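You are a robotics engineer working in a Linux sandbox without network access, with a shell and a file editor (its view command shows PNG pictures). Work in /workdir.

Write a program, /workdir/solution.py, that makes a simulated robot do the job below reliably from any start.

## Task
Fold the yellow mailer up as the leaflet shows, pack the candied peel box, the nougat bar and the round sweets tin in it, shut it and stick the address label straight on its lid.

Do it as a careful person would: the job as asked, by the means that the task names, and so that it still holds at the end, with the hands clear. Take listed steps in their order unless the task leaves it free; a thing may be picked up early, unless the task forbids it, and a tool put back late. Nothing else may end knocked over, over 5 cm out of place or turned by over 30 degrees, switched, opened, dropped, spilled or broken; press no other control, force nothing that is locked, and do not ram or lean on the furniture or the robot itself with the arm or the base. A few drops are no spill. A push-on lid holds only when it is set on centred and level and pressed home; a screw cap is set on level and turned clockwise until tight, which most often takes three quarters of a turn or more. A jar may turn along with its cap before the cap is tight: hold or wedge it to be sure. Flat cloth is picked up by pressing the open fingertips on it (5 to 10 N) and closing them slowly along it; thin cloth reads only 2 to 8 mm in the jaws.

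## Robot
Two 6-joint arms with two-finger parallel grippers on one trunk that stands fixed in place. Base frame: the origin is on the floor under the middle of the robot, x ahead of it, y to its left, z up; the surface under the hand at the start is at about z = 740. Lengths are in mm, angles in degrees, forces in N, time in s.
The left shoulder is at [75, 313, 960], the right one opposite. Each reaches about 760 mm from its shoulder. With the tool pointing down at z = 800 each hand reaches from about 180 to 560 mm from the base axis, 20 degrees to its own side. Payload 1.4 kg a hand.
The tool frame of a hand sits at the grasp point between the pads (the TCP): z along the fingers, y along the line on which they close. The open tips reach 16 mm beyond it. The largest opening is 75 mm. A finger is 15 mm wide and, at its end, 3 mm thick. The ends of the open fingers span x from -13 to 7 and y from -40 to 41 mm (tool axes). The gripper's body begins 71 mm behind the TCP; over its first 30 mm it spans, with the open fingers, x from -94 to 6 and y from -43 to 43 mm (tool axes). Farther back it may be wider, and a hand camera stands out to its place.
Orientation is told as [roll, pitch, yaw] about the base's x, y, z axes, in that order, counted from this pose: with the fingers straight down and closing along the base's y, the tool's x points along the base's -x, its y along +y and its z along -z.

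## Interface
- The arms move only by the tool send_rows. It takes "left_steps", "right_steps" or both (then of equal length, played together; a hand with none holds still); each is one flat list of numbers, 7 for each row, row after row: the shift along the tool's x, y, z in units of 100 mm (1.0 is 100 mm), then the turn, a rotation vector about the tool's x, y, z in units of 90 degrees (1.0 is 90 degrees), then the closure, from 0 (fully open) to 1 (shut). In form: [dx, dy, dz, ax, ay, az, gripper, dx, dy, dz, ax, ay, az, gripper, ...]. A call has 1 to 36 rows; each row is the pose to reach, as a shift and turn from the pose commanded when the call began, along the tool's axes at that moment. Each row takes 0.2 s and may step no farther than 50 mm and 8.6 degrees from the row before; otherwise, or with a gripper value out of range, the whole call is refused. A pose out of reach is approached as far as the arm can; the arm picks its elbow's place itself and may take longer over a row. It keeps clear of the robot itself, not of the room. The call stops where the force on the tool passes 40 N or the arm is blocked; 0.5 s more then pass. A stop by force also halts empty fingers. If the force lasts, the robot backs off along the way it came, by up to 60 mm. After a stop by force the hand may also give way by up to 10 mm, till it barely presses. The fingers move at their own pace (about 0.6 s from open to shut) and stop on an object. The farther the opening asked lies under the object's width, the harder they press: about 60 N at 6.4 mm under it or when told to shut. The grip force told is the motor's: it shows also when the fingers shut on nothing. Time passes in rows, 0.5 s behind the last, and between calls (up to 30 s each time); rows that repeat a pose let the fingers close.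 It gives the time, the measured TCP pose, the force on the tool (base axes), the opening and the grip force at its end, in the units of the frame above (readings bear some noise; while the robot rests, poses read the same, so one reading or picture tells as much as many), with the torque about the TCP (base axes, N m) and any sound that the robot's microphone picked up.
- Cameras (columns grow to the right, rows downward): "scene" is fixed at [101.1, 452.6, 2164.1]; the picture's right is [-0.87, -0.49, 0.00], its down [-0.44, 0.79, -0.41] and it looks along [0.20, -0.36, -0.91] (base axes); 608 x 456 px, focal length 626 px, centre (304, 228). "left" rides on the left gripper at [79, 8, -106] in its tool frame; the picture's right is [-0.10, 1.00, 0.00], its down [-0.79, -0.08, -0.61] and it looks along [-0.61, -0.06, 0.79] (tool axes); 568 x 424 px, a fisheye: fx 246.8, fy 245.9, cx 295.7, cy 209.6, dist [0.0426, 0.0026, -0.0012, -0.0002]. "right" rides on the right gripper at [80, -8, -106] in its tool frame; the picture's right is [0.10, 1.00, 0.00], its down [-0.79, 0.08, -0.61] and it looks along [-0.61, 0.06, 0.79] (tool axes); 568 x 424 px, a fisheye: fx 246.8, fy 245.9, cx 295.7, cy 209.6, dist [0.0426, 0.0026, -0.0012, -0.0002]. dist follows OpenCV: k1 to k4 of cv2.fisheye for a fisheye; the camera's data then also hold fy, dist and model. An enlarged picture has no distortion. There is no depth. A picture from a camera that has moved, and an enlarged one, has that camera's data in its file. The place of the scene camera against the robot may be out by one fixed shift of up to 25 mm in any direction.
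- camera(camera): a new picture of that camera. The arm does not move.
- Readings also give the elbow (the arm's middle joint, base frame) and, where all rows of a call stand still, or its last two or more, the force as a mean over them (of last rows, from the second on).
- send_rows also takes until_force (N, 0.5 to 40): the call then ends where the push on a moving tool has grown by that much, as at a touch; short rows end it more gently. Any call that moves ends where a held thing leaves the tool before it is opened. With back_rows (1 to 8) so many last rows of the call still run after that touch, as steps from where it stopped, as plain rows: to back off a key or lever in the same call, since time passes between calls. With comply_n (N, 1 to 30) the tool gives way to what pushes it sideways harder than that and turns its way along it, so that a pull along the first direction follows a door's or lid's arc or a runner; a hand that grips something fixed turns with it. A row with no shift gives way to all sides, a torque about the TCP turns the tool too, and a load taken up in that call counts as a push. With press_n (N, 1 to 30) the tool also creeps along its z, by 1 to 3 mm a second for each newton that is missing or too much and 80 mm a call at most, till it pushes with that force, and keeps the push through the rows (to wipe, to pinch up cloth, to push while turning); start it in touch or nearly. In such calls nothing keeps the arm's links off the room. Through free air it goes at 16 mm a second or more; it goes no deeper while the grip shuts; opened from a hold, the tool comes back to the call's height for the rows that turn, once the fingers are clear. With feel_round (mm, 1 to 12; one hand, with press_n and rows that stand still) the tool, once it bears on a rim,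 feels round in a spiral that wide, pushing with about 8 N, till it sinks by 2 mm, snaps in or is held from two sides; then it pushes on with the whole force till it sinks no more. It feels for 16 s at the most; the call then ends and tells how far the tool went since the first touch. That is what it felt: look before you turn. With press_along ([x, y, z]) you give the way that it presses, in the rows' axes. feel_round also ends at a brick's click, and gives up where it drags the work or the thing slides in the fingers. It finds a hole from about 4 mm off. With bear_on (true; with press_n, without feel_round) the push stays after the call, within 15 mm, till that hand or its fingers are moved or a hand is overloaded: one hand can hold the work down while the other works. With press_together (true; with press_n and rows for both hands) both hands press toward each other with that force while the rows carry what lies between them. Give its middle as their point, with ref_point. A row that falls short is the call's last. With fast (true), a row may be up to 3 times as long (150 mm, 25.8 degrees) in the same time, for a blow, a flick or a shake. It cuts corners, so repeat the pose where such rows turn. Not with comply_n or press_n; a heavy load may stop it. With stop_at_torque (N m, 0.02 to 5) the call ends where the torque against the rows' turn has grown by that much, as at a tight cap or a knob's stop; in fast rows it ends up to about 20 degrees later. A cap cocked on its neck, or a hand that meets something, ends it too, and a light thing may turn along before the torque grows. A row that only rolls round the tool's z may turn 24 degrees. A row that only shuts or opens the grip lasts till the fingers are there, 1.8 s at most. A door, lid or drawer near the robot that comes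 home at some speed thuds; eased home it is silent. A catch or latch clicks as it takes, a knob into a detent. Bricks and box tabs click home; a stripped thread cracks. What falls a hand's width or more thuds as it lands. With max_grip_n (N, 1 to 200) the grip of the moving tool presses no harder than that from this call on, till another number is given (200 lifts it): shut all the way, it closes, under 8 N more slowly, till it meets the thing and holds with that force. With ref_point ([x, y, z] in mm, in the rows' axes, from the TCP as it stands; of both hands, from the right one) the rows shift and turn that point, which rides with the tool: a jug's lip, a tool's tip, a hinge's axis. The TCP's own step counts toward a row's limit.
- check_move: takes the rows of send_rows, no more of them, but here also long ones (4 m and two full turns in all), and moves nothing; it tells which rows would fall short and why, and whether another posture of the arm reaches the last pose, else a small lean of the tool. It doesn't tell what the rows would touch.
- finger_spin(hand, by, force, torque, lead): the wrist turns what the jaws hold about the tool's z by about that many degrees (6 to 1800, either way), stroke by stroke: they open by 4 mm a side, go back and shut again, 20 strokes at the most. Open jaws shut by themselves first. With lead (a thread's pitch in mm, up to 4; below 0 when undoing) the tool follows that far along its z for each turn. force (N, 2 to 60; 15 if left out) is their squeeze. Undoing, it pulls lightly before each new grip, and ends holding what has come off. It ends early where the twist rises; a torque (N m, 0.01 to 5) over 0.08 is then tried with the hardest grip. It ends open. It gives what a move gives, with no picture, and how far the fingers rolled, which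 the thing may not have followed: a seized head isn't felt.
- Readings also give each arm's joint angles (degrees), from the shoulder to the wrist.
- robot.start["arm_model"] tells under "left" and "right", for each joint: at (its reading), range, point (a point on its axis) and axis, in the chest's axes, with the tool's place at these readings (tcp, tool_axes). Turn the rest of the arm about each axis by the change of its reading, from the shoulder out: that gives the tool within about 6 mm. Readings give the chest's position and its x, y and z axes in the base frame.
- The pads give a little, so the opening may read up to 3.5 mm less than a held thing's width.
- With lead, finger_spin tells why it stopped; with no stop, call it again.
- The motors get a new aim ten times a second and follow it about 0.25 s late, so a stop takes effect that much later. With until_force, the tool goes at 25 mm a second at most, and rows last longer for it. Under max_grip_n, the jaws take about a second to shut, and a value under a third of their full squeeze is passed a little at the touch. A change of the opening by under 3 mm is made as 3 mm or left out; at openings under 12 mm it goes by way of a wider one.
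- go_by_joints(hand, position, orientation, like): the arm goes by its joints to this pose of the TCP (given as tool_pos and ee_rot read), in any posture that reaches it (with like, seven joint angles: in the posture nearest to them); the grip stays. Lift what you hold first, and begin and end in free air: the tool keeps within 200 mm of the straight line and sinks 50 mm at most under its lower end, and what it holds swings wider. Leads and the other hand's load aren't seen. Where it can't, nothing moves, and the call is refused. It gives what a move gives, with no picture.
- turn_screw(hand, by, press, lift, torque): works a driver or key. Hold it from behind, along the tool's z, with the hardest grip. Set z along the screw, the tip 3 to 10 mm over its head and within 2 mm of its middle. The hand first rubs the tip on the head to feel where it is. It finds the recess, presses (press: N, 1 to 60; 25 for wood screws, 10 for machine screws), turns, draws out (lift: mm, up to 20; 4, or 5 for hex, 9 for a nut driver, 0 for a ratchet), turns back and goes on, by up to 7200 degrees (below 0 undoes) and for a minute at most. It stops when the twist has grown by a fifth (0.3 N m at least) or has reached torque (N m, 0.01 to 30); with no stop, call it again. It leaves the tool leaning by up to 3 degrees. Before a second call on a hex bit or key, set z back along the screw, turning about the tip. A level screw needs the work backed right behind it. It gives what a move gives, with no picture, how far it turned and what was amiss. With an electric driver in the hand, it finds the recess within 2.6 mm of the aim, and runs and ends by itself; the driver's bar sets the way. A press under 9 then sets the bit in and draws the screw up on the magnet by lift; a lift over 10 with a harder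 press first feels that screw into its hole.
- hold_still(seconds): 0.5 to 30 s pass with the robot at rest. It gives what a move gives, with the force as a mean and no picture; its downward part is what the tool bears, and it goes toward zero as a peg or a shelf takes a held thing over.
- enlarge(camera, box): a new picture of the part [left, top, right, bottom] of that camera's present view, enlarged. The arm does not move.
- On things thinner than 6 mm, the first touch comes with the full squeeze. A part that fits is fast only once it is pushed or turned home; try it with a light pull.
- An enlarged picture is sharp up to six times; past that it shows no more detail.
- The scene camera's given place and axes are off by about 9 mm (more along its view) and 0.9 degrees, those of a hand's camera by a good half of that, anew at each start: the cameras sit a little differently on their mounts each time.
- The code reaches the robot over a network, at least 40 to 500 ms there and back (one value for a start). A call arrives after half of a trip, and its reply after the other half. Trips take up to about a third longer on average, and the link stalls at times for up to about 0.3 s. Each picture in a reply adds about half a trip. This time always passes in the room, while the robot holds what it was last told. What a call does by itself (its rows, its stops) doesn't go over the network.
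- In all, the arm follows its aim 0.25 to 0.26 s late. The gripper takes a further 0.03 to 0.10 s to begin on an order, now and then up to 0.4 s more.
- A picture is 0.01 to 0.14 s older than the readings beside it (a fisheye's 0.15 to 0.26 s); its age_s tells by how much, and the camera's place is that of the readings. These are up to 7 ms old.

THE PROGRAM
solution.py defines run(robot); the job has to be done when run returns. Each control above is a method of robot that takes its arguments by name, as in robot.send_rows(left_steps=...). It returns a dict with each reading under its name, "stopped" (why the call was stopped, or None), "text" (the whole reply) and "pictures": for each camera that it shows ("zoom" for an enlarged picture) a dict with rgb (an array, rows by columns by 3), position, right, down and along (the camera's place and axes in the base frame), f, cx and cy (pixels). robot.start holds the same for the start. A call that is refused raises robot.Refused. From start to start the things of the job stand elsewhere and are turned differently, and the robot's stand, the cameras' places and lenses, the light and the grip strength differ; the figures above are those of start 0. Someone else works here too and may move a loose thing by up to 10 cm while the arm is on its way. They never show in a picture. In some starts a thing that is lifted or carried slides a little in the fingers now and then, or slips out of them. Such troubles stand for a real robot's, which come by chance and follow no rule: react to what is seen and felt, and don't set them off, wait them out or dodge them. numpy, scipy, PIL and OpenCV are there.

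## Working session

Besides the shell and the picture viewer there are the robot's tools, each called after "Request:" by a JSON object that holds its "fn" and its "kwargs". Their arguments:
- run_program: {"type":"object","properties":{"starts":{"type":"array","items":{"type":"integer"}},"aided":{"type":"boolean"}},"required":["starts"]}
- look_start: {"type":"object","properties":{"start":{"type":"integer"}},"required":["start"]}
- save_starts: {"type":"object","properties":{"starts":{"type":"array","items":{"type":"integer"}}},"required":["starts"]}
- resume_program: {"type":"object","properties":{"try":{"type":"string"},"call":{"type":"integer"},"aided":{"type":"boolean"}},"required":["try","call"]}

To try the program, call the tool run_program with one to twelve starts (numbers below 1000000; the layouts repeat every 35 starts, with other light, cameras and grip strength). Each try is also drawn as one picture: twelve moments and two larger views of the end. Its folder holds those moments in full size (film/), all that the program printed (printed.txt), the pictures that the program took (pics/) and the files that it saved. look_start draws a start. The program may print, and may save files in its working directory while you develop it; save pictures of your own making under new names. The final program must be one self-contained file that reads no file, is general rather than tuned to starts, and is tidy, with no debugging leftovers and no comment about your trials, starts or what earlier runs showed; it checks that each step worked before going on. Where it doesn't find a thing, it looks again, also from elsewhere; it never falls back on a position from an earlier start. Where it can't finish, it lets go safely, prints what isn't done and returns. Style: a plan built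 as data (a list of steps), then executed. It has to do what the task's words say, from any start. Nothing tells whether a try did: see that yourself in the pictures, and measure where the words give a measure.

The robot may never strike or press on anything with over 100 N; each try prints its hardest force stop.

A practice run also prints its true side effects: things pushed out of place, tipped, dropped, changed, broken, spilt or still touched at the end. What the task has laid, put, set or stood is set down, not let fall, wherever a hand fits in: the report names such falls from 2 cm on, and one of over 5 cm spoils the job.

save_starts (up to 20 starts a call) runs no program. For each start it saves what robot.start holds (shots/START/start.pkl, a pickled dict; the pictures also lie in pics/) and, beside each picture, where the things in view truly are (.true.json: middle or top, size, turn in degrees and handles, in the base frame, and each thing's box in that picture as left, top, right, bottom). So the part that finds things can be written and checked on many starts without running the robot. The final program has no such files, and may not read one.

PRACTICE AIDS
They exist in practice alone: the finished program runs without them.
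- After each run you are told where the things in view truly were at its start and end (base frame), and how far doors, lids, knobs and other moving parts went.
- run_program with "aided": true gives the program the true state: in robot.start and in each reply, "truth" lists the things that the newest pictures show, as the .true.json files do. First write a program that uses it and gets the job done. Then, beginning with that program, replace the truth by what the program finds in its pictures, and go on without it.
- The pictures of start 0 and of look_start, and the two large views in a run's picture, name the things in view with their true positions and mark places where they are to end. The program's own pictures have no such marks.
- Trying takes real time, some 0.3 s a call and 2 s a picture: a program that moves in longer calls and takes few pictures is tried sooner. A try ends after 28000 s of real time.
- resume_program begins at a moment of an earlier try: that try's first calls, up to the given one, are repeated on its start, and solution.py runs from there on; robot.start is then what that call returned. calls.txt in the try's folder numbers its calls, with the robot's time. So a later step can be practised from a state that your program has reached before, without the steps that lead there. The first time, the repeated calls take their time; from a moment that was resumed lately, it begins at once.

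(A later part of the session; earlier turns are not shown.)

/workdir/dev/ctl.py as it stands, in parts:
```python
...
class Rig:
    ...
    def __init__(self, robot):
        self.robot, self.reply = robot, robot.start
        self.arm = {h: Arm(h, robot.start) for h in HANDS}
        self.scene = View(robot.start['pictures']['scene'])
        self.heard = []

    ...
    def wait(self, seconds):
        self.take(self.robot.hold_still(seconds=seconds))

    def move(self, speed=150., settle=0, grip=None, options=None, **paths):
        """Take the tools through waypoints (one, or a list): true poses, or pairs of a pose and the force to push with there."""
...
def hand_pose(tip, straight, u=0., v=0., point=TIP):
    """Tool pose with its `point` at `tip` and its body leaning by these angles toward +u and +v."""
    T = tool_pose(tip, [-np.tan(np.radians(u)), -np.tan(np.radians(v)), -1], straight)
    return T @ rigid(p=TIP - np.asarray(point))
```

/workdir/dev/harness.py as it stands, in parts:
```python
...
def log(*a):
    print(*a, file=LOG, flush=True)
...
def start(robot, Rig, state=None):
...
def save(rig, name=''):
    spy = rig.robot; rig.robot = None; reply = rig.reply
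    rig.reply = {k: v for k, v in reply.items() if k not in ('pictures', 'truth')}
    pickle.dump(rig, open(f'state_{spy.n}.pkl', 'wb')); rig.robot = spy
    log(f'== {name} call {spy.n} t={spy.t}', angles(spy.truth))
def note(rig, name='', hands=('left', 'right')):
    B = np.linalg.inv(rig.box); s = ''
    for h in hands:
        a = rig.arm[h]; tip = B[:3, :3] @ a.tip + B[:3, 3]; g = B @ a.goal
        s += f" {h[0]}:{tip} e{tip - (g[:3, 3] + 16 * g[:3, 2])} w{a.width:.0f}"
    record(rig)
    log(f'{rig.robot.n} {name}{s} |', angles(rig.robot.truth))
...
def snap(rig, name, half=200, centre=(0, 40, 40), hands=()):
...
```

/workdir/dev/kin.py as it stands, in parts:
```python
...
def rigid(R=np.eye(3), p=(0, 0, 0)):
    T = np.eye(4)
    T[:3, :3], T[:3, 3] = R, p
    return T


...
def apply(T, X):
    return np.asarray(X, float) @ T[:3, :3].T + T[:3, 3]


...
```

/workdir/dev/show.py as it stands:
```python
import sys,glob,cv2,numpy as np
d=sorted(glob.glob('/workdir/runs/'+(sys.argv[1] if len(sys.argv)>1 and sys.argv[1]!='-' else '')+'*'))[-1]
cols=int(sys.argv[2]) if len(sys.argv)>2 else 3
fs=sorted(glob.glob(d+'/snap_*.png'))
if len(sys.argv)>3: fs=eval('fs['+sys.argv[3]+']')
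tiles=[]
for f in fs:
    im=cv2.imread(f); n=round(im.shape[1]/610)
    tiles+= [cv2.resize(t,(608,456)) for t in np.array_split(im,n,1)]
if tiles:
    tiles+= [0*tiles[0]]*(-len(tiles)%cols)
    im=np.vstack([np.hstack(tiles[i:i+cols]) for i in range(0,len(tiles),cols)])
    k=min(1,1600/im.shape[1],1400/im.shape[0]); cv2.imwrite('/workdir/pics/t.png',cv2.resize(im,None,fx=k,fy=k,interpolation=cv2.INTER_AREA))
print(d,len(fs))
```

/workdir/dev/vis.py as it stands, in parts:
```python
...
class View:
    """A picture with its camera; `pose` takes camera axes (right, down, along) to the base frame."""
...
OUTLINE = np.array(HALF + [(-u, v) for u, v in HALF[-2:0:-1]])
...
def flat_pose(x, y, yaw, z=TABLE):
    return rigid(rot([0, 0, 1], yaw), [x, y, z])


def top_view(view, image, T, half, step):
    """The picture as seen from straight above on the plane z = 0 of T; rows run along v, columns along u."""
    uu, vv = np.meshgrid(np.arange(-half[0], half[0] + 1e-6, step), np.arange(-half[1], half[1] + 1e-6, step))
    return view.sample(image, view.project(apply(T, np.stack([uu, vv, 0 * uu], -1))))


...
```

Request:
{"fn": "resume_program", "kwargs": {"try": "014_start14", "call": 63, "aided": true}}

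```text
start 14: the program ran to its end; ended at 131 s after 12 calls; force stops 0; side effects: parcel is still touched; parcel left inner is still touched; picture: runs/018_start14/film.png
truly, at the start (base frame, mm): yellow mailer middle [435.0, -54.0, 741.0], turned -87.0 degrees; candied peel box middle [536.0, 330.0, 757.0], turned -19.0 degrees; yellow mailer inside top [439.0, -54.0, 743.0], turned -87.0 degrees; nougat bar middle [556.0, 408.0, 757.0], turned -12.0 degrees; round sweets tin middle [516.0, 253.0, 757.0], turned -15.0 degrees; address label middle [438.0, -421.0, 815.0], turned -90.0 degrees; yellow mailer right front ear middle [352.0, -168.0, 741.0], turned to -0.0 degrees (shut 90.0, open 0.0); yellow mailer front wall middle [345.0, -59.0, 741.0], turned to 0.0 degrees (shut 90.0, open 0.0); yellow mailer right outer wall middle [442.0, -179.0, 741.0], turned to -0.0 degrees (shut 90.0, open 0.0); yellow mailer right wall top middle [444.0, -219.0, 741.0], turned to 0.0 degrees (shut 90.0, open 0.0); yellow mailer left front ear middle [340.0, 50.0, 741.0], turned to -0.0 degrees (shut 90.0, open 0.0); yellow mailer right inner wall middle [446.0, -258.0, 741.0], turned to 0.0 degrees (shut 90.0, open 0.0); yellow mailer right back ear middle [530.0, -158.0, 741.0], turned to 0.0 degrees (shut 90.0, open 0.0); yellow mailer back wall middle [525.0, -49.0, 741.0], turned to -0.0 degrees (shut 90.0, open 0.0); yellow mailer left outer wall middle [428.0, 70.0, 741.0], turned to -0.0 degrees (shut 90.0, open 0.0); yellow mailer left wall top middle [426.0, 110.0, 741.0], turned to 0.0 degrees (shut 90.0, open 0.0)
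truly, at the end (base frame, mm): yellow mailer middle [435.0, -54.0, 741.0], turned -87.0 degrees; candied peel box middle [536.0, 330.0, 757.0], turned -19.0 degrees; yellow mailer inside top [439.0, -54.0, 743.0], turned -87.0 degrees; nougat bar middle [556.0, 408.0, 757.0], turned -12.0 degrees; round sweets tin middle [520.0, 237.0, 757.0], turned -15.0 degrees; address label middle [438.0, -421.0, 815.0], turned -90.0 degrees; yellow mailer left inner wall middle [424.0, 146.0, 758.0], turned to 6.4 degrees (shut 90.0, open 0.0); yellow mailer left wall top middle [426.0, 110.0, 743.0], turned to 17.1 degrees (shut 90.0, open 0.0); yellow mailer front wall middle [345.0, -59.0, 741.0], turned to 0.0 degrees (shut 90.0, open 0.0); yellow mailer back wall middle [525.0, -49.0, 741.0], turned to 0.0 degrees (shut 90.0, open 0.0); yellow mailer right outer wall middle [442.0, -179.0, 741.0], turned to 0.0 degrees (shut 90.0, open 0.0); yellow mailer left outer wall middle [428.0, 70.0, 741.0], turned to -0.0 degrees (shut 90.0, open 0.0); yellow mailer right front ear middle [352.0, -168.0, 742.0], turned to 0.0 degrees (shut 90.0, open 0.0); yellow mailer right back ear middle [530.0, -158.0, 742.0], turned to 0.0 degrees (shut 90.0, open 0.0); yellow mailer right wall top middle [444.0, -219.0, 741.0], turned to -0.0 degrees (shut 90.0, open 0.0); yellow mailer left back ear middle [518.0, 59.0, 741.0], turned to 0.0 degrees (shut 90.0, open 0.0)
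truly, parts that move: yellow mailer right front ear turns from 90 (shut) to 0 (open) degrees: -0 at the start, -0 to -0 on the way, 0 at the end; yellow mailer front wall turns from 90 (shut) to 0 (open) degrees: 0 at the start, 0 to 0 on the way, 0 at the end; yellow mailer right outer wall turns from 90 (shut) to 0 (open) degrees: -0 at the start, -0 to -0 on the way, 0 at the end; yellow mailer right wall top turns from 90 (shut) to 0 (open) degrees: 0 at the start, 0 to 0 on the way, -0 at the end; yellow mailer left front ear turns from 90 (shut) to 0 (open) degrees: -0 at the start, -0 to -0 on the way, 0 at the end; yellow mailer right inner wall turns from 90 (shut) to 0 (open) degrees: 0 at the start, 0 to 0 on the way, 0 at the end; yellow mailer right back ear turns from 90 (shut) to 0 (open) degrees: 0 at the start, 0 to 0 on the way, 0 at the end; yellow mailer back wall turns from 90 (shut) to 0 (open) degrees: -0 at the start, -0 to -0 on the way, 0 at the end
```

```bash
cd /workdir && cat $(ls -d runs/* | tail -1)/log.txt; python3 dev/show.py - 2
```

```text
68 down l:[-237.4   -0.2   16.5] e[-0.2 -0.2 -0.9] w40 | box=[435.0, -54.0, 741.0],-87.0,t0 lI=-1.7 lT=5.8
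69 under l:[-219.6    3.5   16.7] e[-4.4  3.5 -0.6] w40 | box=[435.0, -54.0, 741.0],-87.0,t0 lI=-0.8 lT=6.8
71 under l:[-219.6    3.5   16.7] e[-4.4  3.5 -0.6] w40 r:[17.7 -4.   2.9] e[ 2.6 -4.  -2.5] w75 | box=[435.0, -54.0, 741.0],-87.0,t0 lI=-0.5 lT=7.2
==  call 71 t=126.1 box=[435.0, -54.0, 741.0],-87.0,t0 lI=-0.5 lT=7.2
72 lift l:[-216.     2.2   23.1] e[-6.8  2.2 -4.2] w40 | box=[435.0, -54.0, 741.0],-87.0,t0 lI=1.5 lT=10
73 lift l:[-211.2    2.2   37.1] e[-9.   2.2 -3.2] w40 | box=[435.0, -54.0, 741.0],-87.0,t0 lI=6.4 lT=17
75 up l:[-211.2    2.2   37.1] e[-9.   2.2 -3.2] w40 r:[17.7 -4.   2.9] e[ 2.6 -4.  -2.5] w75 | box=[435.0, -54.0, 741.0],-87.0,t0 lI=6.4 lT=17
==  call 75 t=129.9 box=[435.0, -54.0, 741.0],-87.0,t0 lI=6.4 lT=17
/workdir/runs/018_start14 2
```

View /workdir/pics/t.png

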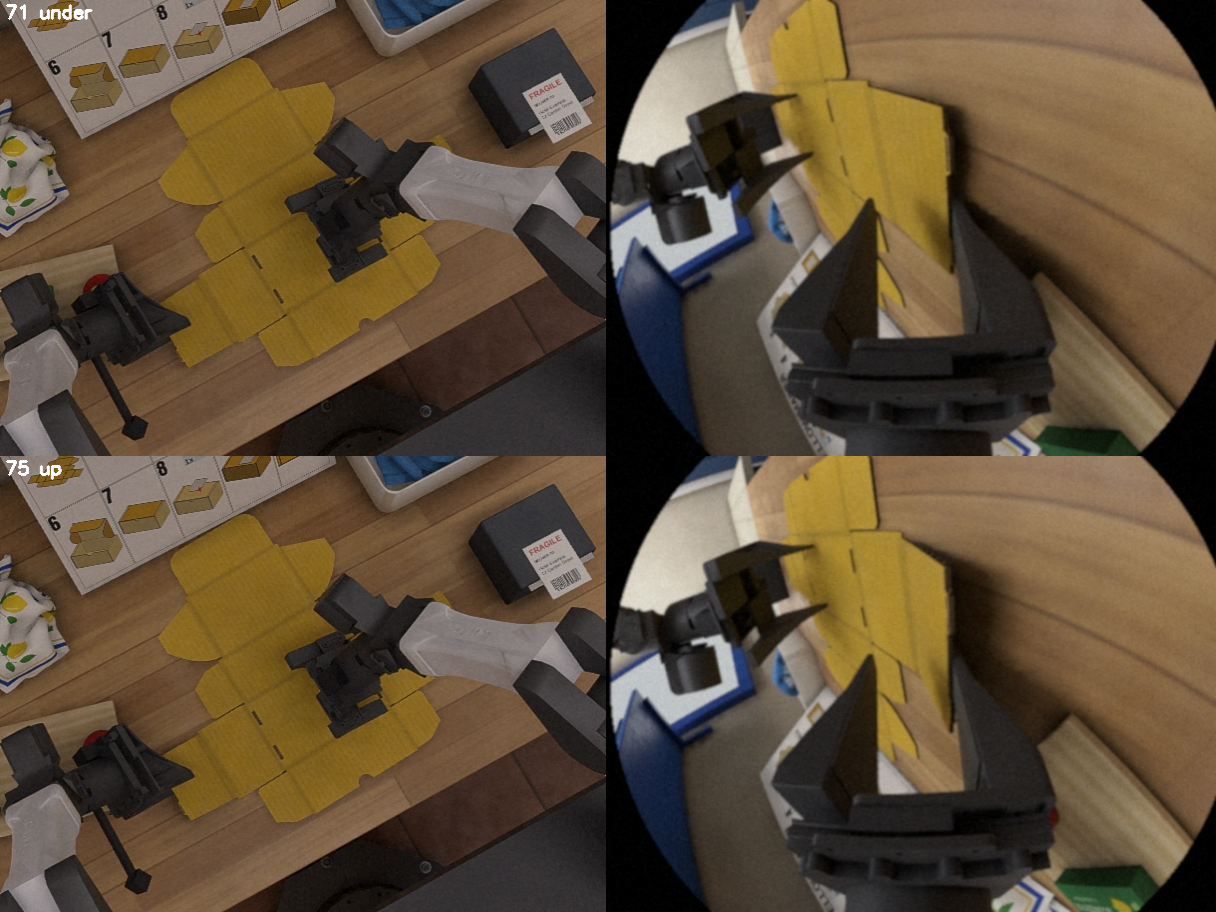

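```bash
cd /workdir && cat > solution.py <<'E'
import sys; sys.path.insert(0,'/workdir/dev')
from ctl import *
from harness import *
def run(robot):
    rig=start(robot,Rig,('018',75))
    try:
        B=rig.box; W=lambda f: B[:3,:3]@np.array(f,float)
        def F(u,z,lean=-50,w=40):
            T=hand_pose([u,0,z],[0,-1,0],lean,0)
            s=-np.sign(T[0,1])
            return B@T@rigid(p=[0,-s*w/2,0])
        for p in ((-205,45),(-195,58)):
            rig.move(40,0,left=[F(*p)]); note(rig,f'{p}',['left'])
        rig.move(40,0,left=[F(-225,20),F(-250,25)]); note(rig,'  off',['left'])
        G=lambda u,z,lean=-55: B@hand_pose([u,0,z],[0,-1,0],lean,0)
        rig.move(60,0,left=[G(-255,30)],grip={'left':1})
        rig.move(60,0,left=[G(-245,7)]); note(rig,'under',['left'])
        for path,back in (([(-205,7),(-195,30),(-180,50)],[(-215,15)]),([(-165,60)],[(-200,30)]),([(-140,55)],[(-175,35),(-185,8)]),([(-150,8),(-135,30)],[(-160,8)]),([(-115,40)],[(-150,10)]),([(-95,45)],[(-140,20)]),([(-70,45)],[(-130,30)]),([(-55,40)],[(-130,30)])):
            rig.move(50,0,left=[G(*p) for p in path]); note(rig,f'{path[-1]}',['left'])
            rig.move(50,0,left=[G(*p) for p in back]); note(rig,'   off',['left'])
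            if path[-1][0] in (-140,-95): snap(rig,'off',hands=['left'],half=260)
        rig.wait(10); snap(rig,'off',hands=['left'],half=260); save(rig)
    except Exception:
        log(traceback.format_exc())
E
```

```text
(no output)
```

Request:
{"fn": "resume_program", "kwargs": {"try": "018_start14", "call": 75, "aided": true}}

```text
start 14: the program ran to its end; ended at 191 s after 28 calls; force stops 0; side effects: parcel is still touched; parcel left inner is still touched; picture: runs/019_start14/film.png
truly, at the start (base frame, mm): yellow mailer middle [435.0, -54.0, 741.0], turned -87.0 degrees; candied peel box middle [536.0, 330.0, 757.0], turned -19.0 degrees; yellow mailer inside top [439.0, -54.0, 743.0], turned -87.0 degrees; nougat bar middle [556.0, 408.0, 757.0], turned -12.0 degrees; round sweets tin middle [516.0, 253.0, 757.0], turned -15.0 degrees; address label middle [438.0, -421.0, 815.0], turned -90.0 degrees; yellow mailer right front ear middle [352.0, -168.0, 741.0], turned to -0.0 degrees (shut 90.0, open 0.0); yellow mailer front wall middle [345.0, -59.0, 741.0], turned to 0.0 degrees (shut 90.0, open 0.0); yellow mailer right outer wall middle [442.0, -179.0, 741.0], turned to -0.0 degrees (shut 90.0, open 0.0); yellow mailer right wall top middle [444.0, -219.0, 741.0], turned to 0.0 degrees (shut 90.0, open 0.0); yellow mailer left front ear middle [340.0, 50.0, 741.0], turned to -0.0 degrees (shut 90.0, open 0.0); yellow mailer right inner wall middle [446.0, -258.0, 741.0], turned to 0.0 degrees (shut 90.0, open 0.0); yellow mailer right back ear middle [530.0, -158.0, 741.0], turned to 0.0 degrees (shut 90.0, open 0.0); yellow mailer back wall middle [525.0, -49.0, 741.0], turned to -0.0 degrees (shut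 90.0, open 0.0); yellow mailer left outer wall middle [428.0, 70.0, 741.0], turned to -0.0 degrees (shut 90.0, open 0.0); yellow mailer left wall top middle [426.0, 110.0, 741.0], turned to 0.0 degrees (shut 90.0, open 0.0)
truly, at the end (base frame, mm): yellow mailer middle [436.0, -56.0, 741.0], turned -87.0 degrees; candied peel box middle [536.0, 330.0, 757.0], turned -19.0 degrees; yellow mailer inside top [440.0, -56.0, 743.0], turned -87.0 degrees; nougat bar middle [556.0, 408.0, 757.0], turned -12.0 degrees; round sweets tin middle [523.0, 215.0, 757.0], turned -12.0 degrees; address label middle [438.0, -421.0, 815.0], turned -90.0 degrees; yellow mailer left wall top middle [429.0, 70.0, 808.0], turned to -10.6 degrees (shut 90.0, open 0.0); yellow mailer left outer wall middle [430.0, 50.0, 774.0], turned to 61.1 degrees (shut 90.0, open 0.0); yellow mailer left inner wall middle [428.0, 101.0, 832.0], turned to -14.5 degrees (shut 90.0, open 0.0); yellow mailer front wall middle [346.0, -60.0, 742.0], turned to 0.0 degrees (shut 90.0, open 0.0); yellow mailer back wall middle [526.0, -52.0, 741.0], turned to 0.0 degrees (shut 90.0, open 0.0); yellow mailer left front ear middle [341.0, 48.0, 742.0], turned to 0.0 degrees (shut 90.0, open 0.0); yellow mailer right outer wall middle [442.0, -181.0, 742.0], turned to 0.0 degrees (shut 90.0, open 0.0); yellow mailer left back ear middle [519.0, 57.0, 742.0], turned to 0.0 degrees (shut 90.0, open 0.0); yellow mailer right front ear middle [352.0, -169.0, 742.0], turned to 0.0 degrees (shut 90.0, open 0.0); yellow mailer right back ear middle [530.0, -161.0, 742.0], turned to 0.0 degrees (shut 90.0, open 0.0)
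truly, parts that move: yellow mailer right front ear turns from 90 (shut) to 0 (open) degrees: -0 at the start, -0 to -0 on the way, 0 at the end; yellow mailer front wall turns from 90 (shut) to 0 (open) degrees: 0 at the start, 0 to 0 on the way, 0 at the end; yellow mailer right outer wall turns from 90 (shut) to 0 (open) degrees: -0 at the start, -0 to -0 on the way, 0 at the end; yellow mailer right wall top turns from 90 (shut) to 0 (open) degrees: 0 at the start, 0 to 0 on the way, -0 at the end; yellow mailer left front ear turns from 90 (shut) to 0 (open) degrees: -0 at the start, -0 to -0 on the way, 0 at the end; yellow mailer right inner wall turns from 90 (shut) to 0 (open) degrees: 0 at the start, 0 to 0 on the way, 0 at the end; yellow mailer right back ear turns from 90 (shut) to 0 (open) degrees: 0 at the start, 0 to 0 on the way, 0 at the end; yellow mailer back wall turns from 90 (shut) to 0 (open) degrees: -0 at the start, -0 to -0 on the way, 0 at the end
```

```bash
cd /workdir && cat $(ls -d runs/* | tail -1)/log.txt; python3 dev/show.py - 2
```

```text
76 (-205, 45) l:[-193.9   -1.9   54.7] e[-1.7 -1.9 -5.7] w40 | box=[435.0, -54.0, 741.0],-87.0,t0 lI=5.8 lO=11 lT=16
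77 (-195, 58) l:[-186.3   -0.8   67.4] e[-4.2 -0.8 -5.9] w40 | box=[435.0, -54.0, 741.0],-87.0,t0 lI=6.8 lO=16 lT=18
78   off l:[-236.2    1.1   41. ] e[1.  1.1 0.7] w40 | box=[435.0, -54.0, 741.0],-87.0,t0 lI=1.1 lO=1.9 lT=9.3
80 under l:[-245.4    0.1    7.1] e[-0.4  0.1  0.1] w0 | box=[435.0, -54.0, 741.0],-87.0,t0 lI=1.1 lO=1.9 lT=9.3
81 (-180, 50) l:[-182.1    0.4   45.6] e[-2.1  0.4 -4.4] w0 | box=[435.0, -54.0, 741.0],-87.0,t0 lI=8.8 lO=19 lT=21
82    off l:[-214.1   -1.    16.4] e[ 0.9 -1.   1.4] w0 | box=[435.0, -54.0, 741.0],-87.0,t0 lI=3.1 lO=8.9 lT=12
83 (-165, 60) l:[-169.5    0.5   55.7] e[-4.5  0.5 -4.3] w0 | box=[435.0, -54.0, 741.0],-87.0,t0 lI=5.2 lO=31 lT=17
84    off l:[-199.1    0.6   29.5] e[ 0.9  0.6 -0.5] w0 | box=[435.0, -54.0, 741.0],-87.0,t0 lI=3.4 lO=18 lT=13
85 (-140, 55) l:[-147.    -0.5   54. ] e[-7.  -0.5 -1. ] w0 | box=[435.0, -54.0, 741.0],-87.0,t0 lI=1.4 lO=43 lT=12
86    off l:[-183.5    0.9    9.4] e[1.5 0.9 1.4] w0 | box=[435.0, -54.0, 741.0],-87.0,t0 lI=1.7 lO=20 lT=10
88 off l:[-183.5    0.9    9.4] e[1.5 0.9 1.4] w0 r:[17.6 -4.   3. ] e[ 2.5 -4.  -2.5] w75 | box=[435.0, -54.0, 741.0],-87.0,t0 lI=1.6 lO=20 lT=10
89 (-135, 30) l:[-149.9    1.6   32.1] e[-14.9   1.6   2.1] w0 | box=[435.0, -55.0, 741.0],-87.0,t0 lI=6.5 lO=30 lT=17
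90    off l:[-160.9    1.3   13.5] e[-0.9  1.3  5.5] w0 | box=[435.0, -55.0, 741.0],-87.0,t0 lI=9.1 lO=19 lT=21
91 (-115, 40) l:[-124.2    2.8   56. ] e[-9.2  2.8 16. ] w0 | box=[436.0, -56.0, 741.0],-87.0,t0 lI=-7.8 lO=58 lT=-1.3
92    off l:[-151.3    2.4   22.1] e[-1.3  2.4 12.1] w0 | box=[436.0, -56.0, 741.0],-87.0,t0 lI=-13 lO=53 lT=-18
93 (-95, 45) l:[-94.9   4.3  54.7] e[0.1 4.3 9.7] w0 | box=[436.0, -56.0, 741.0],-87.0,t0 lI=-29 lO=92 lT=-28
94    off l:[-139.4    3.8   26.4] e[0.6 3.8 6.4] w0 | box=[436.0, -56.0, 741.0],-87.0,t0 lI=-24 lO=67 lT=-24
96 off l:[-139.4    3.8   26.4] e[0.6 3.8 6.4] w0 r:[18.5 -4.   2.8] e[ 3.4 -4.  -2.6] w75 | box=[436.0, -56.0, 741.0],-87.0,t0 lI=-24 lO=66 lT=-23
97 (-70, 45) l:[-68.2   3.3  52.4] e[1.8 3.3 7.4] w0 | box=[436.0, -56.0, 741.0],-87.0,t0 lI=-42 lO=112 lT=-31
98    off l:[-128.1    3.2   31.6] e[1.9 3.2 1.6] w0 | box=[436.0, -56.0, 741.0],-87.0,t0 lI=-15 lO=64 lT=-11
99 (-55, 40) l:[-59.7   1.4  41.2] e[-4.7  1.4  1.2] w0 | box=[436.0, -56.0, 741.0],-87.0,t0 lI=-15 lO=126 lT=-11
100    off l:[-129.1    0.3   27.1] e[ 0.9  0.3 -2.9] w0 | box=[436.0, -56.0, 741.0],-87.0,t0 lI=-14 lO=61 lT=-11
103 off l:[-129.7   -0.9   27. ] e[ 0.3 -0.9 -3. ] w0 r:[18.4 -3.9  2.8] e[ 3.4 -3.9 -2.6] w75 | box=[436.0, -56.0, 741.0],-87.0,t0 lI=-14 lO=61 lT=-11
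==  call 103 t=189.2 box=[436.0, -56.0, 741.0],-87.0,t0 lI=-14 lO=61 lT=-11
/workdir/runs/019_start14 3
```

View /workdir/pics/t.png

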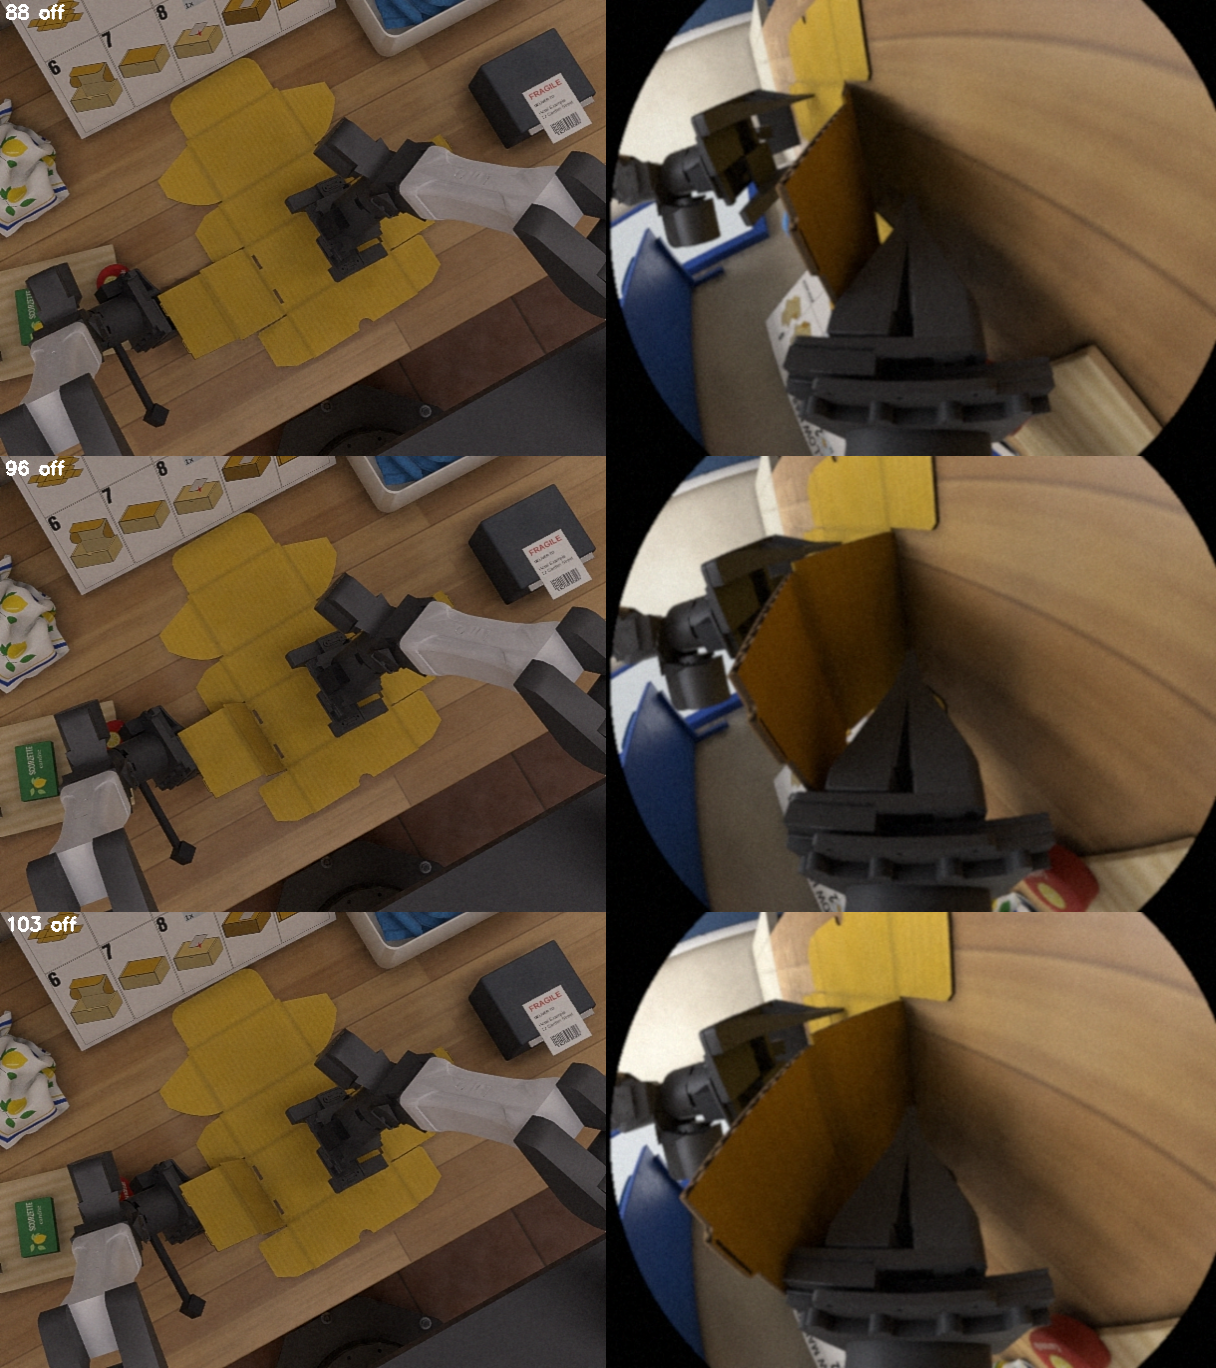

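```bash
cd /workdir && cat > solution.py <<'E'
import sys; sys.path.insert(0,'/workdir/dev')
from ctl import *
from harness import *
def run(robot):
    rig=start(robot,Rig,('019',103))
    try:
        B=rig.box; W=lambda f: B[:3,:3]@np.array(f,float)
        G=lambda u,z,lean=-55: B@hand_pose([u,0,z],[0,-1,0],lean,0)
        rig.move(50,0,left=[G(-160,40),G(-190,60)]); note(rig,'free',['left'])
        rig.wait(5); note(rig,'5s',['left'])
        rig.move(80,0,right=[B@hand_pose([20,0,20],[1,0,0],35,0,(6,0,16)),B@hand_pose([75,0,20],[1,0,0],38,0,(6,0,16))])
        rig.move(40,0,right=[(B@hand_pose([75,0,2],[1,0,0],38,0,(6,0,16)),W([0,0,-15]))])
        for path,back in (([(-130,60),(-70,55)],[(-130,60),(-170,70)]),([(-130,60),(-50,50)],[(-130,60),(-170,70)]),([(-130,60),(-50,50),(-35,35)],[(-130,60),(-170,70)])):
            rig.move(50,0,left=[G(*p,-35) for p in path]); note(rig,f'{path[-1]}',['left'])
            snap(rig,'on',half=260)
            rig.move(50,0,left=[G(*p,-35) for p in back]); note(rig,'   off',['left'])
            rig.wait(4); snap(rig,'off',half=260)
        rig.wait(20); note(rig,'20s',['left']); save(rig)
    except Exception:
        log(traceback.format_exc())
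E
```

```text
(no output)
```

Request:
{"fn": "resume_program", "kwargs": {"try": "019_start14", "call": 103, "aided": true}}

```text
start 14: the program ran to its end; ended at 263 s after 20 calls; force stops 0; side effects: parcel is still touched; picture: runs/020_start14/film.png
truly, at the start (base frame, mm): yellow mailer middle [435.0, -54.0, 741.0], turned -87.0 degrees; candied peel box middle [536.0, 330.0, 757.0], turned -19.0 degrees; yellow mailer inside top [439.0, -54.0, 743.0], turned -87.0 degrees; nougat bar middle [556.0, 408.0, 757.0], turned -12.0 degrees; round sweets tin middle [516.0, 253.0, 757.0], turned -15.0 degrees; address label middle [438.0, -421.0, 815.0], turned -90.0 degrees; yellow mailer right front ear middle [352.0, -168.0, 741.0], turned to -0.0 degrees (shut 90.0, open 0.0); yellow mailer front wall middle [345.0, -59.0, 741.0], turned to 0.0 degrees (shut 90.0, open 0.0); yellow mailer right outer wall middle [442.0, -179.0, 741.0], turned to -0.0 degrees (shut 90.0, open 0.0); yellow mailer right wall top middle [444.0, -219.0, 741.0], turned to 0.0 degrees (shut 90.0, open 0.0); yellow mailer left front ear middle [340.0, 50.0, 741.0], turned to -0.0 degrees (shut 90.0, open 0.0); yellow mailer right inner wall middle [446.0, -258.0, 741.0], turned to 0.0 degrees (shut 90.0, open 0.0); yellow mailer right back ear middle [530.0, -158.0, 741.0], turned to 0.0 degrees (shut 90.0, open 0.0); yellow mailer back wall middle [525.0, -49.0, 741.0], turned to -0.0 degrees (shut 90.0, open 0.0); yellow mailer left outer wall middle [428.0, 70.0, 741.0], turned to -0.0 degrees (shut 90.0, open 0.0); yellow mailer left wall top middle [426.0, 110.0, 741.0], turned to 0.0 degrees (shut 90.0, open 0.0)
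truly, at the end (base frame, mm): yellow mailer middle [436.0, -56.0, 741.0], turned -87.0 degrees; candied peel box middle [536.0, 330.0, 757.0], turned -19.0 degrees; yellow mailer inside top [440.0, -56.0, 743.0], turned -87.0 degrees; nougat bar middle [556.0, 408.0, 757.0], turned -12.0 degrees; round sweets tin middle [523.0, 215.0, 757.0], turned -12.0 degrees; address label middle [438.0, -421.0, 815.0], turned -90.0 degrees; yellow mailer right outer wall middle [442.0, -181.0, 742.0], turned to 0.0 degrees (shut 90.0, open 0.0); yellow mailer left inner wall middle [429.0, 81.0, 843.0], turned to -16.3 degrees (shut 90.0, open 0.0); yellow mailer left wall top middle [430.0, 54.0, 815.0], turned to -11.7 degrees (shut 90.0, open 0.0); yellow mailer right wall top middle [444.0, -221.0, 742.0], turned to -0.0 degrees (shut 90.0, open 0.0); yellow mailer right front ear middle [353.0, -169.0, 742.0], turned to 0.0 degrees (shut 90.0, open 0.0); yellow mailer left outer wall middle [431.0, 42.0, 777.0], turned to 73.8 degrees (shut 90.0, open 0.0); yellow mailer right back ear middle [530.0, -160.0, 742.0], turned to 0.0 degrees (shut 90.0, open 0.0); yellow mailer front wall middle [346.0, -61.0, 742.0], turned to -0.0 degrees (shut 90.0, open 0.0); yellow mailer right inner wall middle [446.0, -260.0, 742.0], turned to -0.0 degrees (shut 90.0, open 0.0); yellow mailer back wall middle [526.0, -51.0, 741.0], turned to 0.0 degrees (shut 90.0, open 0.0)
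truly, parts that move: yellow mailer right front ear turns from 90 (shut) to 0 (open) degrees: -0 at the start, -0 to -0 on the way, 0 at the end; yellow mailer front wall turns from 90 (shut) to 0 (open) degrees: 0 at the start, 0 to 0 on the way, -0 at the end; yellow mailer right outer wall turns from 90 (shut) to 0 (open) degrees: -0 at the start, -0 to -0 on the way, 0 at the end; yellow mailer right wall top turns from 90 (shut) to 0 (open) degrees: 0 at the start, 0 to 0 on the way, -0 at the end; yellow mailer left front ear turns from 90 (shut) to 0 (open) degrees: -0 at the start, -0 to -0 on the way, 0 at the end; yellow mailer right inner wall turns from 90 (shut) to 0 (open) degrees: 0 at the start, 0 to 0 on the way, -0 at the end; yellow mailer right back ear turns from 90 (shut) to 0 (open) degrees: 0 at the start, 0 to 0 on the way, 0 at the end; yellow mailer back wall turns from 90 (shut) to 0 (open) degrees: -0 at the start, -0 to -0 on the way, 0 at the end
```

```bash
cd /workdir && cat $(ls -d runs/* | tail -1)/log.txt; python3 dev/show.py - 3
```

```text
104 free l:[-189.     0.8   55.8] e[ 1.   0.8 -4.2] w0 | box=[436.0, -56.0, 741.0],-87.0,t0 lI=-14 lO=61 lT=-11
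105 5s l:[-189.5   -1.9   56. ] e[ 0.5 -1.9 -4. ] w0 | box=[436.0, -56.0, 741.0],-87.0,t0 lI=-14 lO=61 lT=-11
108 (-70, 55) l:[-72.5   0.4  58.4] e[-2.5  0.4  3.4] w0 | box=[435.0, -56.0, 741.0],-87.0,t0 lI=-18 lO=107 lT=-14
109 on l:[-72.5   0.4  58.4] e[-2.5  0.4  3.4] w0 r:[ 74.9 -10.    4.4] e[  4.7 -10.   -1.3] w74 | box=[435.0, -56.0, 741.0],-87.0,t0 lI=-18 lO=107 lT=-14
110    off l:[-169.5    1.1   67.2] e[ 0.5  1.1 -2.8] w0 | box=[435.0, -56.0, 741.0],-87.0,t0 lI=-14 lO=61 lT=-10
112 off l:[-170.1   -1.2   66.7] e[-0.1 -1.2 -3.3] w0 r:[74.8 -9.9  4.4] e[ 4.5 -9.9 -1.3] w74 | box=[435.0, -56.0, 741.0],-87.0,t0 lI=-14 lO=61 lT=-10
113 (-50, 50) l:[-54.5   0.9  51.7] e[-4.5  0.9  1.7] w0 | box=[435.0, -56.0, 741.0],-87.0,t0 lI=-19 lO=124 lT=-13
114 on l:[-54.5   0.9  51.7] e[-4.5  0.9  1.7] w0 r:[74.8 -9.9  4.3] e[ 4.5 -9.9 -1.4] w74 | box=[435.0, -56.0, 741.0],-87.0,t0 lI=-19 lO=124 lT=-13
115    off l:[-169.3    1.9   66.7] e[ 0.7  1.9 -3.3] w0 | box=[436.0, -56.0, 741.0],-87.0,t0 lI=-15 lO=65 lT=-10
117 off l:[-169.9    0.4   66.9] e[ 0.1  0.4 -3.1] w0 r:[74.7 -9.8  4.4] e[ 4.4 -9.8 -1.3] w74 | box=[436.0, -56.0, 741.0],-87.0,t0 lI=-15 lO=65 lT=-10
118 (-35, 35) l:[-40.9   0.8  40.8] e[-5.9  0.8  5.8] w0 | box=[436.0, -56.0, 741.0],-87.0,t0 lI=-19 lO=140 lT=-13
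119 on l:[-40.9   0.8  40.8] e[-5.9  0.8  5.8] w0 r:[74.6 -9.7  4.4] e[ 4.4 -9.7 -1.3] w74 | box=[436.0, -56.0, 741.0],-87.0,t0 lI=-19 lO=140 lT=-13
120    off l:[-169.7    1.2   67. ] e[ 0.3  1.2 -3. ] w0 | box=[436.0, -56.0, 741.0],-87.0,t0 lI=-16 lO=74 lT=-12
122 off l:[-169.9   -0.2   67.3] e[ 0.1 -0.2 -2.7] w0 r:[74.5 -9.7  4.3] e[ 4.2 -9.7 -1.3] w74 | box=[436.0, -56.0, 741.0],-87.0,t0 lI=-16 lO=74 lT=-12
123 20s l:[-169.9   -0.2   67.3] e[ 0.1 -0.2 -2.7] w0 | box=[436.0, -56.0, 741.0],-87.0,t0 lI=-16 lO=74 lT=-12
==  call 123 t=263.0 box=[436.0, -56.0, 741.0],-87.0,t0 lI=-16 lO=74 lT=-12
/workdir/runs/020_start14 6
```

View /workdir/pics/t.png

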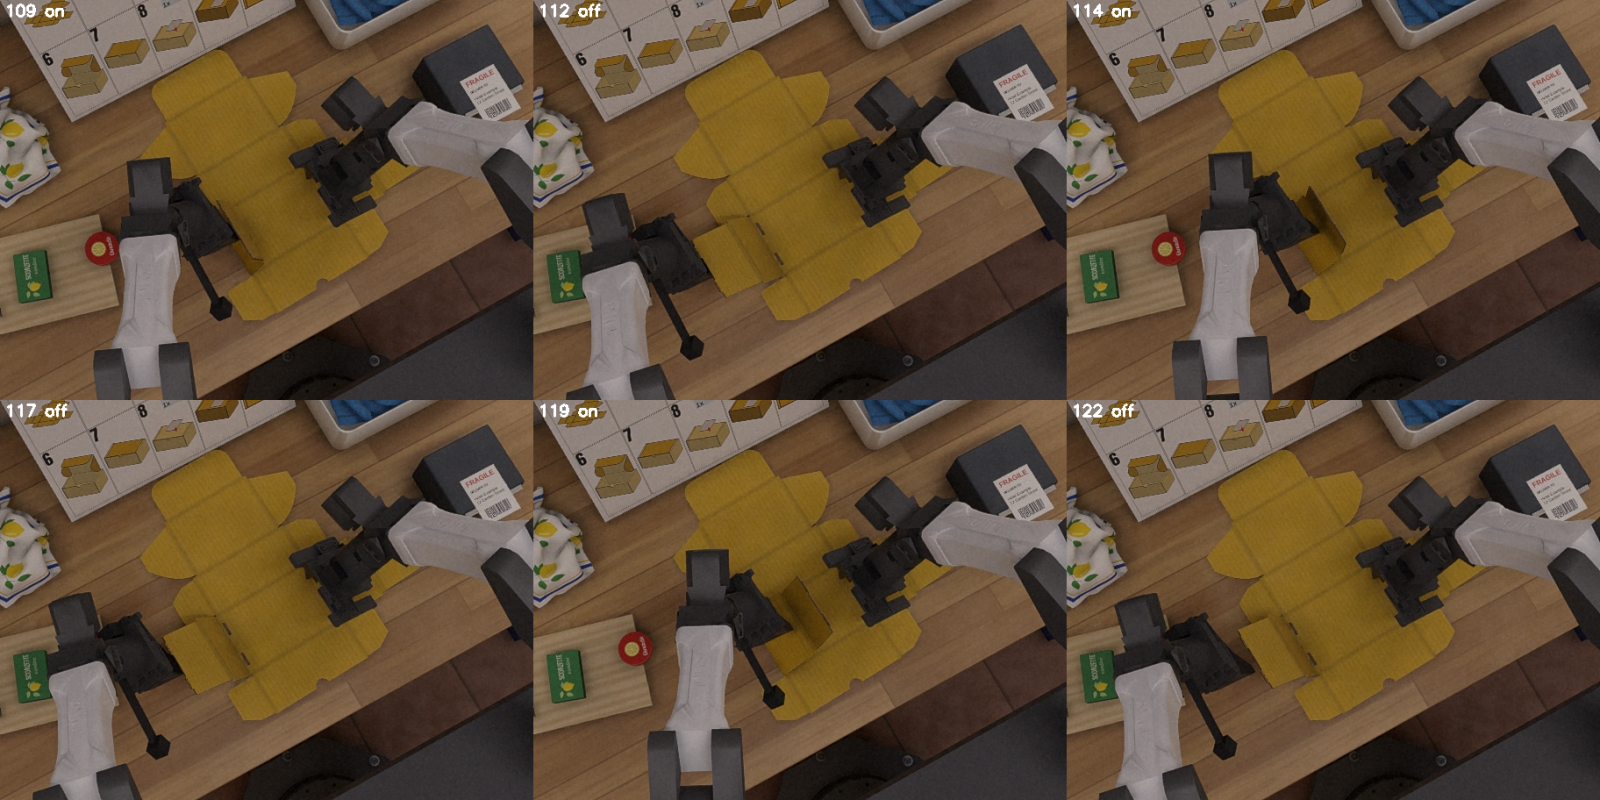

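```bash
cd /workdir
cat > solution.py <<'E'
import sys; sys.path.insert(0,'/workdir/dev')
from ctl import *
from harness import *
def run(robot):
    rig=start(robot,Rig,('020',123))
    try:
        B=rig.box; W=lambda f: B[:3,:3]@np.array(f,float)
        G=lambda u,z,lean=-35: B@hand_pose([u,0,z],[0,-1,0],lean,0)
        rig.move(80,0,right=[B@hand_pose([75,0,20],[1,0,0],38,0,(6,0,16)),B@hand_pose([150,0,20],[1,0,0],25,0,(6,0,16))])
        rig.move(40,0,right=[(B@hand_pose([150,0,2],[1,0,0],25,0,(6,0,16)),W([0,0,-15]))])
        for path,dwell,f in (([(-130,60),(-50,50),(-35,35)],20,0),([(-130,60),(-50,50),(-35,35),(-28,18)],1,0),([(-130,60),(-50,50),(-35,35),(-28,5)],1,6),([(-130,60),(-50,50),(-35,35),(-28,5)],10,15)):
            way=[G(*p) for p in path]
            rig.move(70,0,left=way+[(way[-1],W([0,0,-f]))]); note(rig,f'{path[-1]}',['left'])
            rig.wait(dwell)
            snap(rig,'on',half=260)
            rig.move(70,0,left=way[::-1]+[G(-170,70)]); note(rig,'   off',['left'])
            rig.wait(2); snap(rig,'off',half=260)
        rig.wait(30); note(rig,'30s',['left']); save(rig)
    except Exception:
        log(traceback.format_exc())
E
```

```text
(no output)
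```

Request:
{"fn": "resume_program", "kwargs": {"try": "020_start14", "call": 123, "aided": true}}

```text
start 14: the program ran to its end; ended at 379 s after 27 calls; force stops 0; side effects: parcel right side is still touched; picture: runs/021_start14/film.png
truly, at the start (base frame, mm): yellow mailer middle [435.0, -54.0, 741.0], turned -87.0 degrees; candied peel box middle [536.0, 330.0, 757.0], turned -19.0 degrees; yellow mailer inside top [439.0, -54.0, 743.0], turned -87.0 degrees; nougat bar middle [556.0, 408.0, 757.0], turned -12.0 degrees; round sweets tin middle [516.0, 253.0, 757.0], turned -15.0 degrees; address label middle [438.0, -421.0, 815.0], turned -90.0 degrees; yellow mailer right front ear middle [352.0, -168.0, 741.0], turned to -0.0 degrees (shut 90.0, open 0.0); yellow mailer front wall middle [345.0, -59.0, 741.0], turned to 0.0 degrees (shut 90.0, open 0.0); yellow mailer right outer wall middle [442.0, -179.0, 741.0], turned to -0.0 degrees (shut 90.0, open 0.0); yellow mailer right wall top middle [444.0, -219.0, 741.0], turned to 0.0 degrees (shut 90.0, open 0.0); yellow mailer left front ear middle [340.0, 50.0, 741.0], turned to -0.0 degrees (shut 90.0, open 0.0); yellow mailer right inner wall middle [446.0, -258.0, 741.0], turned to 0.0 degrees (shut 90.0, open 0.0); yellow mailer right back ear middle [530.0, -158.0, 741.0], turned to 0.0 degrees (shut 90.0, open 0.0); yellow mailer back wall middle [525.0, -49.0, 741.0], turned to -0.0 degrees (shut 90.0, open 0.0); yellow mailer left outer wall middle [428.0, 70.0, 741.0], turned to -0.0 degrees (shut 90.0, open 0.0); yellow mailer left wall top middle [426.0, 110.0, 741.0], turned to 0.0 degrees (shut 90.0, open 0.0)
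truly, at the end (base frame, mm): yellow mailer middle [436.0, -56.0, 742.0], turned -87.0 degrees; candied peel box middle [536.0, 330.0, 757.0], turned -19.0 degrees; yellow mailer inside top [440.0, -56.0, 743.0], turned -87.0 degrees; nougat bar middle [556.0, 408.0, 757.0], turned -12.0 degrees; round sweets tin middle [523.0, 215.0, 757.0], turned -12.0 degrees; address label middle [438.0, -421.0, 815.0], turned -90.0 degrees; yellow mailer right wall top middle [445.0, -221.0, 741.0], turned to 0.5 degrees (shut 90.0, open 0.0); yellow mailer right outer wall middle [443.0, -181.0, 741.0], turned to -0.0 degrees (shut 90.0, open 0.0); yellow mailer right inner wall middle [447.0, -260.0, 742.0], turned to -0.0 degrees (shut 90.0, open 0.0); yellow mailer left inner wall middle [430.0, 64.0, 849.0], turned to -17.5 degrees (shut 90.0, open 0.0); yellow mailer left wall top middle [431.0, 41.0, 817.0], turned to -12.6 degrees (shut 90.0, open 0.0); yellow mailer right front ear middle [353.0, -170.0, 742.0], turned to 0.0 degrees (shut 90.0, open 0.0); yellow mailer left outer wall middle [431.0, 36.0, 778.0], turned to 83.7 degrees (shut 90.0, open 0.0); yellow mailer right back ear middle [531.0, -160.0, 742.0], turned to 0.0 degrees (shut 90.0, open 0.0); yellow mailer left front ear middle [342.0, 48.0, 742.0], turned to 0.0 degrees (shut 90.0, open 0.0); yellow mailer left back ear middle [520.0, 57.0, 742.0], turned to 0.0 degrees (shut 90.0, open 0.0)
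truly, parts that move: yellow mailer right front ear turns from 90 (shut) to 0 (open) degrees: -0 at the start, -0 to -0 on the way, 0 at the end; yellow mailer front wall turns from 90 (shut) to 0 (open) degrees: 0 at the start, 0 to 0 on the way, -0 at the end; yellow mailer right outer wall turns from 90 (shut) to 0 (open) degrees: -0 at the start, -0 to -0 on the way, -0 at the end; yellow mailer right wall top turns from 90 (shut) to 0 (open) degrees: 0 at the start, 0 to 0.5 on the way, 0.5 at the end; yellow mailer left front ear turns from 90 (shut) to 0 (open) degrees: -0 at the start, -0 to -0 on the way, 0 at the end; yellow mailer right inner wall turns from 90 (shut) to 0 (open) degrees: 0 at the start, 0 to 0 on the way, -0 at the end; yellow mailer right back ear turns from 90 (shut) to 0 (open) degrees: 0 at the start, 0 to 0 on the way, 0 at the end; yellow mailer back wall turns from 90 (shut) to 0 (open) degrees: -0 at the start, -0 to -0 on the way, -0 at the end
```

```bash
cd /workdir && cut -c1-200 $(ls -d runs/* | tail -1)/log.txt | sed 's/ r:\[.*w7[45] |/ |/'; python3 dev/show.py - 4
```

```text
126 (-35, 35) l:[-40.4   1.1  42.1] e[-5.4  1.1  7.1] w0 | box=[436.0, -56.0, 742.0],-87.0,t0 lI=-19 lO=140 lT=-13
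128 on l:[-40.2   1.2  42.1] e[-5.2  1.2  7.1] w0 | box=[436.0, -56.0, 742.0],-87.0,t0 lI=-19 lO=140 lT=-13
129    off l:[-169.1    2.4   67.5] e[ 0.9  2.4 -2.5] w0 | box=[436.0, -56.0, 742.0],-87.0,t0 lI=-17 lO=81 lT=-12
131 off l:[-169.2   -0.3   67.3] e[ 0.8 -0.3 -2.7] w0 | box=[436.0, -56.0, 742.0],-87.0,t0 lI=-17 lO=81 lT=-12
132 (-28, 18) l:[-37.7   1.   39.2] e[-9.7  1.  21.2] w0 | box=[436.0, -56.0, 742.0],-87.0,t0 lI=-19 lO=142 lT=-13
134 on l:[-37.6   0.9  39.1] e[-9.6  0.9 21.1] w0 | box=[436.0, -56.0, 742.0],-87.0,t0 lI=-19 lO=142 lT=-13
135    off l:[-169.5    3.3   67.4] e[ 0.5  3.3 -2.6] w0 | box=[436.0, -56.0, 742.0],-87.0,t0 lI=-17 lO=82 lT=-12
137 off l:[-170.7   -0.4   67.7] e[-0.7 -0.4 -2.3] w0 | box=[436.0, -56.0, 742.0],-87.0,t0 lI=-17 lO=82 lT=-12
138 (-28, 5) l:[-37.5   1.3  36.6] e[-9.5  1.3 31.6] w0 | box=[436.0, -56.0, 742.0],-87.0,t0 lI=-19 lO=143 lT=-13
140 on l:[-37.5   1.2  36.5] e[-9.5  1.2 31.5] w0 | box=[436.0, -56.0, 742.0],-87.0,t0 lI=-19 lO=143 lT=-13
141    off l:[-169.8    2.    67.6] e[ 0.2  2.  -2.4] w0 | box=[436.0, -56.0, 742.0],-87.0,t0 lI=-18 lO=83 lT=-13
143 off l:[-170.5    0.2   67.5] e[-0.5  0.2 -2.5] w0 | box=[436.0, -56.0, 742.0],-87.0,t0 lI=-18 lO=83 lT=-13
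144 (-28, 5) l:[-37.6   0.1  34.4] e[-9.6  0.1 29.4] w0 | box=[436.0, -56.0, 741.0],-87.0,t0 lI=-19 lO=143 lT=-13
146 on l:[-37.5   0.   34.2] e[-9.5  0.  29.2] w0 | box=[436.0, -56.0, 741.0],-87.0,t0 lI=-19 lO=143 lT=-13
147    off l:[-169.2    0.3   68.5] e[ 0.8  0.3 -1.5] w0 | box=[436.0, -56.0, 742.0],-87.0,t0 lI=-18 lO=84 lT=-13
149 off l:[-169.6   -3.2   68.4] e[ 0.4 -3.2 -1.6] w0 | box=[436.0, -56.0, 742.0],-87.0,t0 lI=-18 lO=84 lT=-13
150 30s l:[-169.6   -3.2   68.4] e[ 0.4 -3.2 -1.6] w0 | box=[436.0, -56.0, 742.0],-87.0,t0 lI=-18 lO=84 lT=-13
==  call 150 t=379.3 box=[436.0, -56.0, 742.0],-87.0,t0 lI=-18 lO=84 lT=-13
/workdir/runs/021_start14 8
```

```bash
cd /workdir
python3 - <<'E'
import sys,pickle,json; sys.path.insert(0,'dev')
from ctl import *
tiles=[]
for s in range(20):
    st=pickle.load(open(f'shots/{s}/start.pkl','rb')); v=View(st['pictures']['scene'])
    T=flat_pose(500,0,-90,742)
    im=top_view(v,v.rgb,T,(620,400),3.2)[::-1].copy()
    P=lambda x,y:(int((620-y)/3.2),int((900-x)/3.2))
    cv2.line(im,P(160,410),P(160,-410),(255,0,0),1)
    for x in (300,400,500): cv2.circle(im,P(x,0),2,(0,0,255),-1)
    tr=json.load(open(f'shots/{s}/pics/000_scene.true.json'))['things']
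    m=[t for t in tr if t['name']=='yellow mailer']
    if m:
        m=m[0]; O=apply(flat_pose(*m['centre'][:2],-90),np.c_[OUTLINE,0*OUTLINE[:,0]])
        cv2.polylines(im,[np.array([P(*p[:2]) for p in O])],True,(255,255,255),1)
        cv2.putText(im,f"{s}: {m['centre'][:2]} {m['yaw']}",(3,12),0,.42,(255,255,255),1)
    tiles.append(im)
im=np.vstack([np.hstack(tiles[i:i+4]) for i in range(0,20,4)])
cv2.imwrite('pics/t.png',im[:,:,::-1])
E
```

```text
(no output)
```

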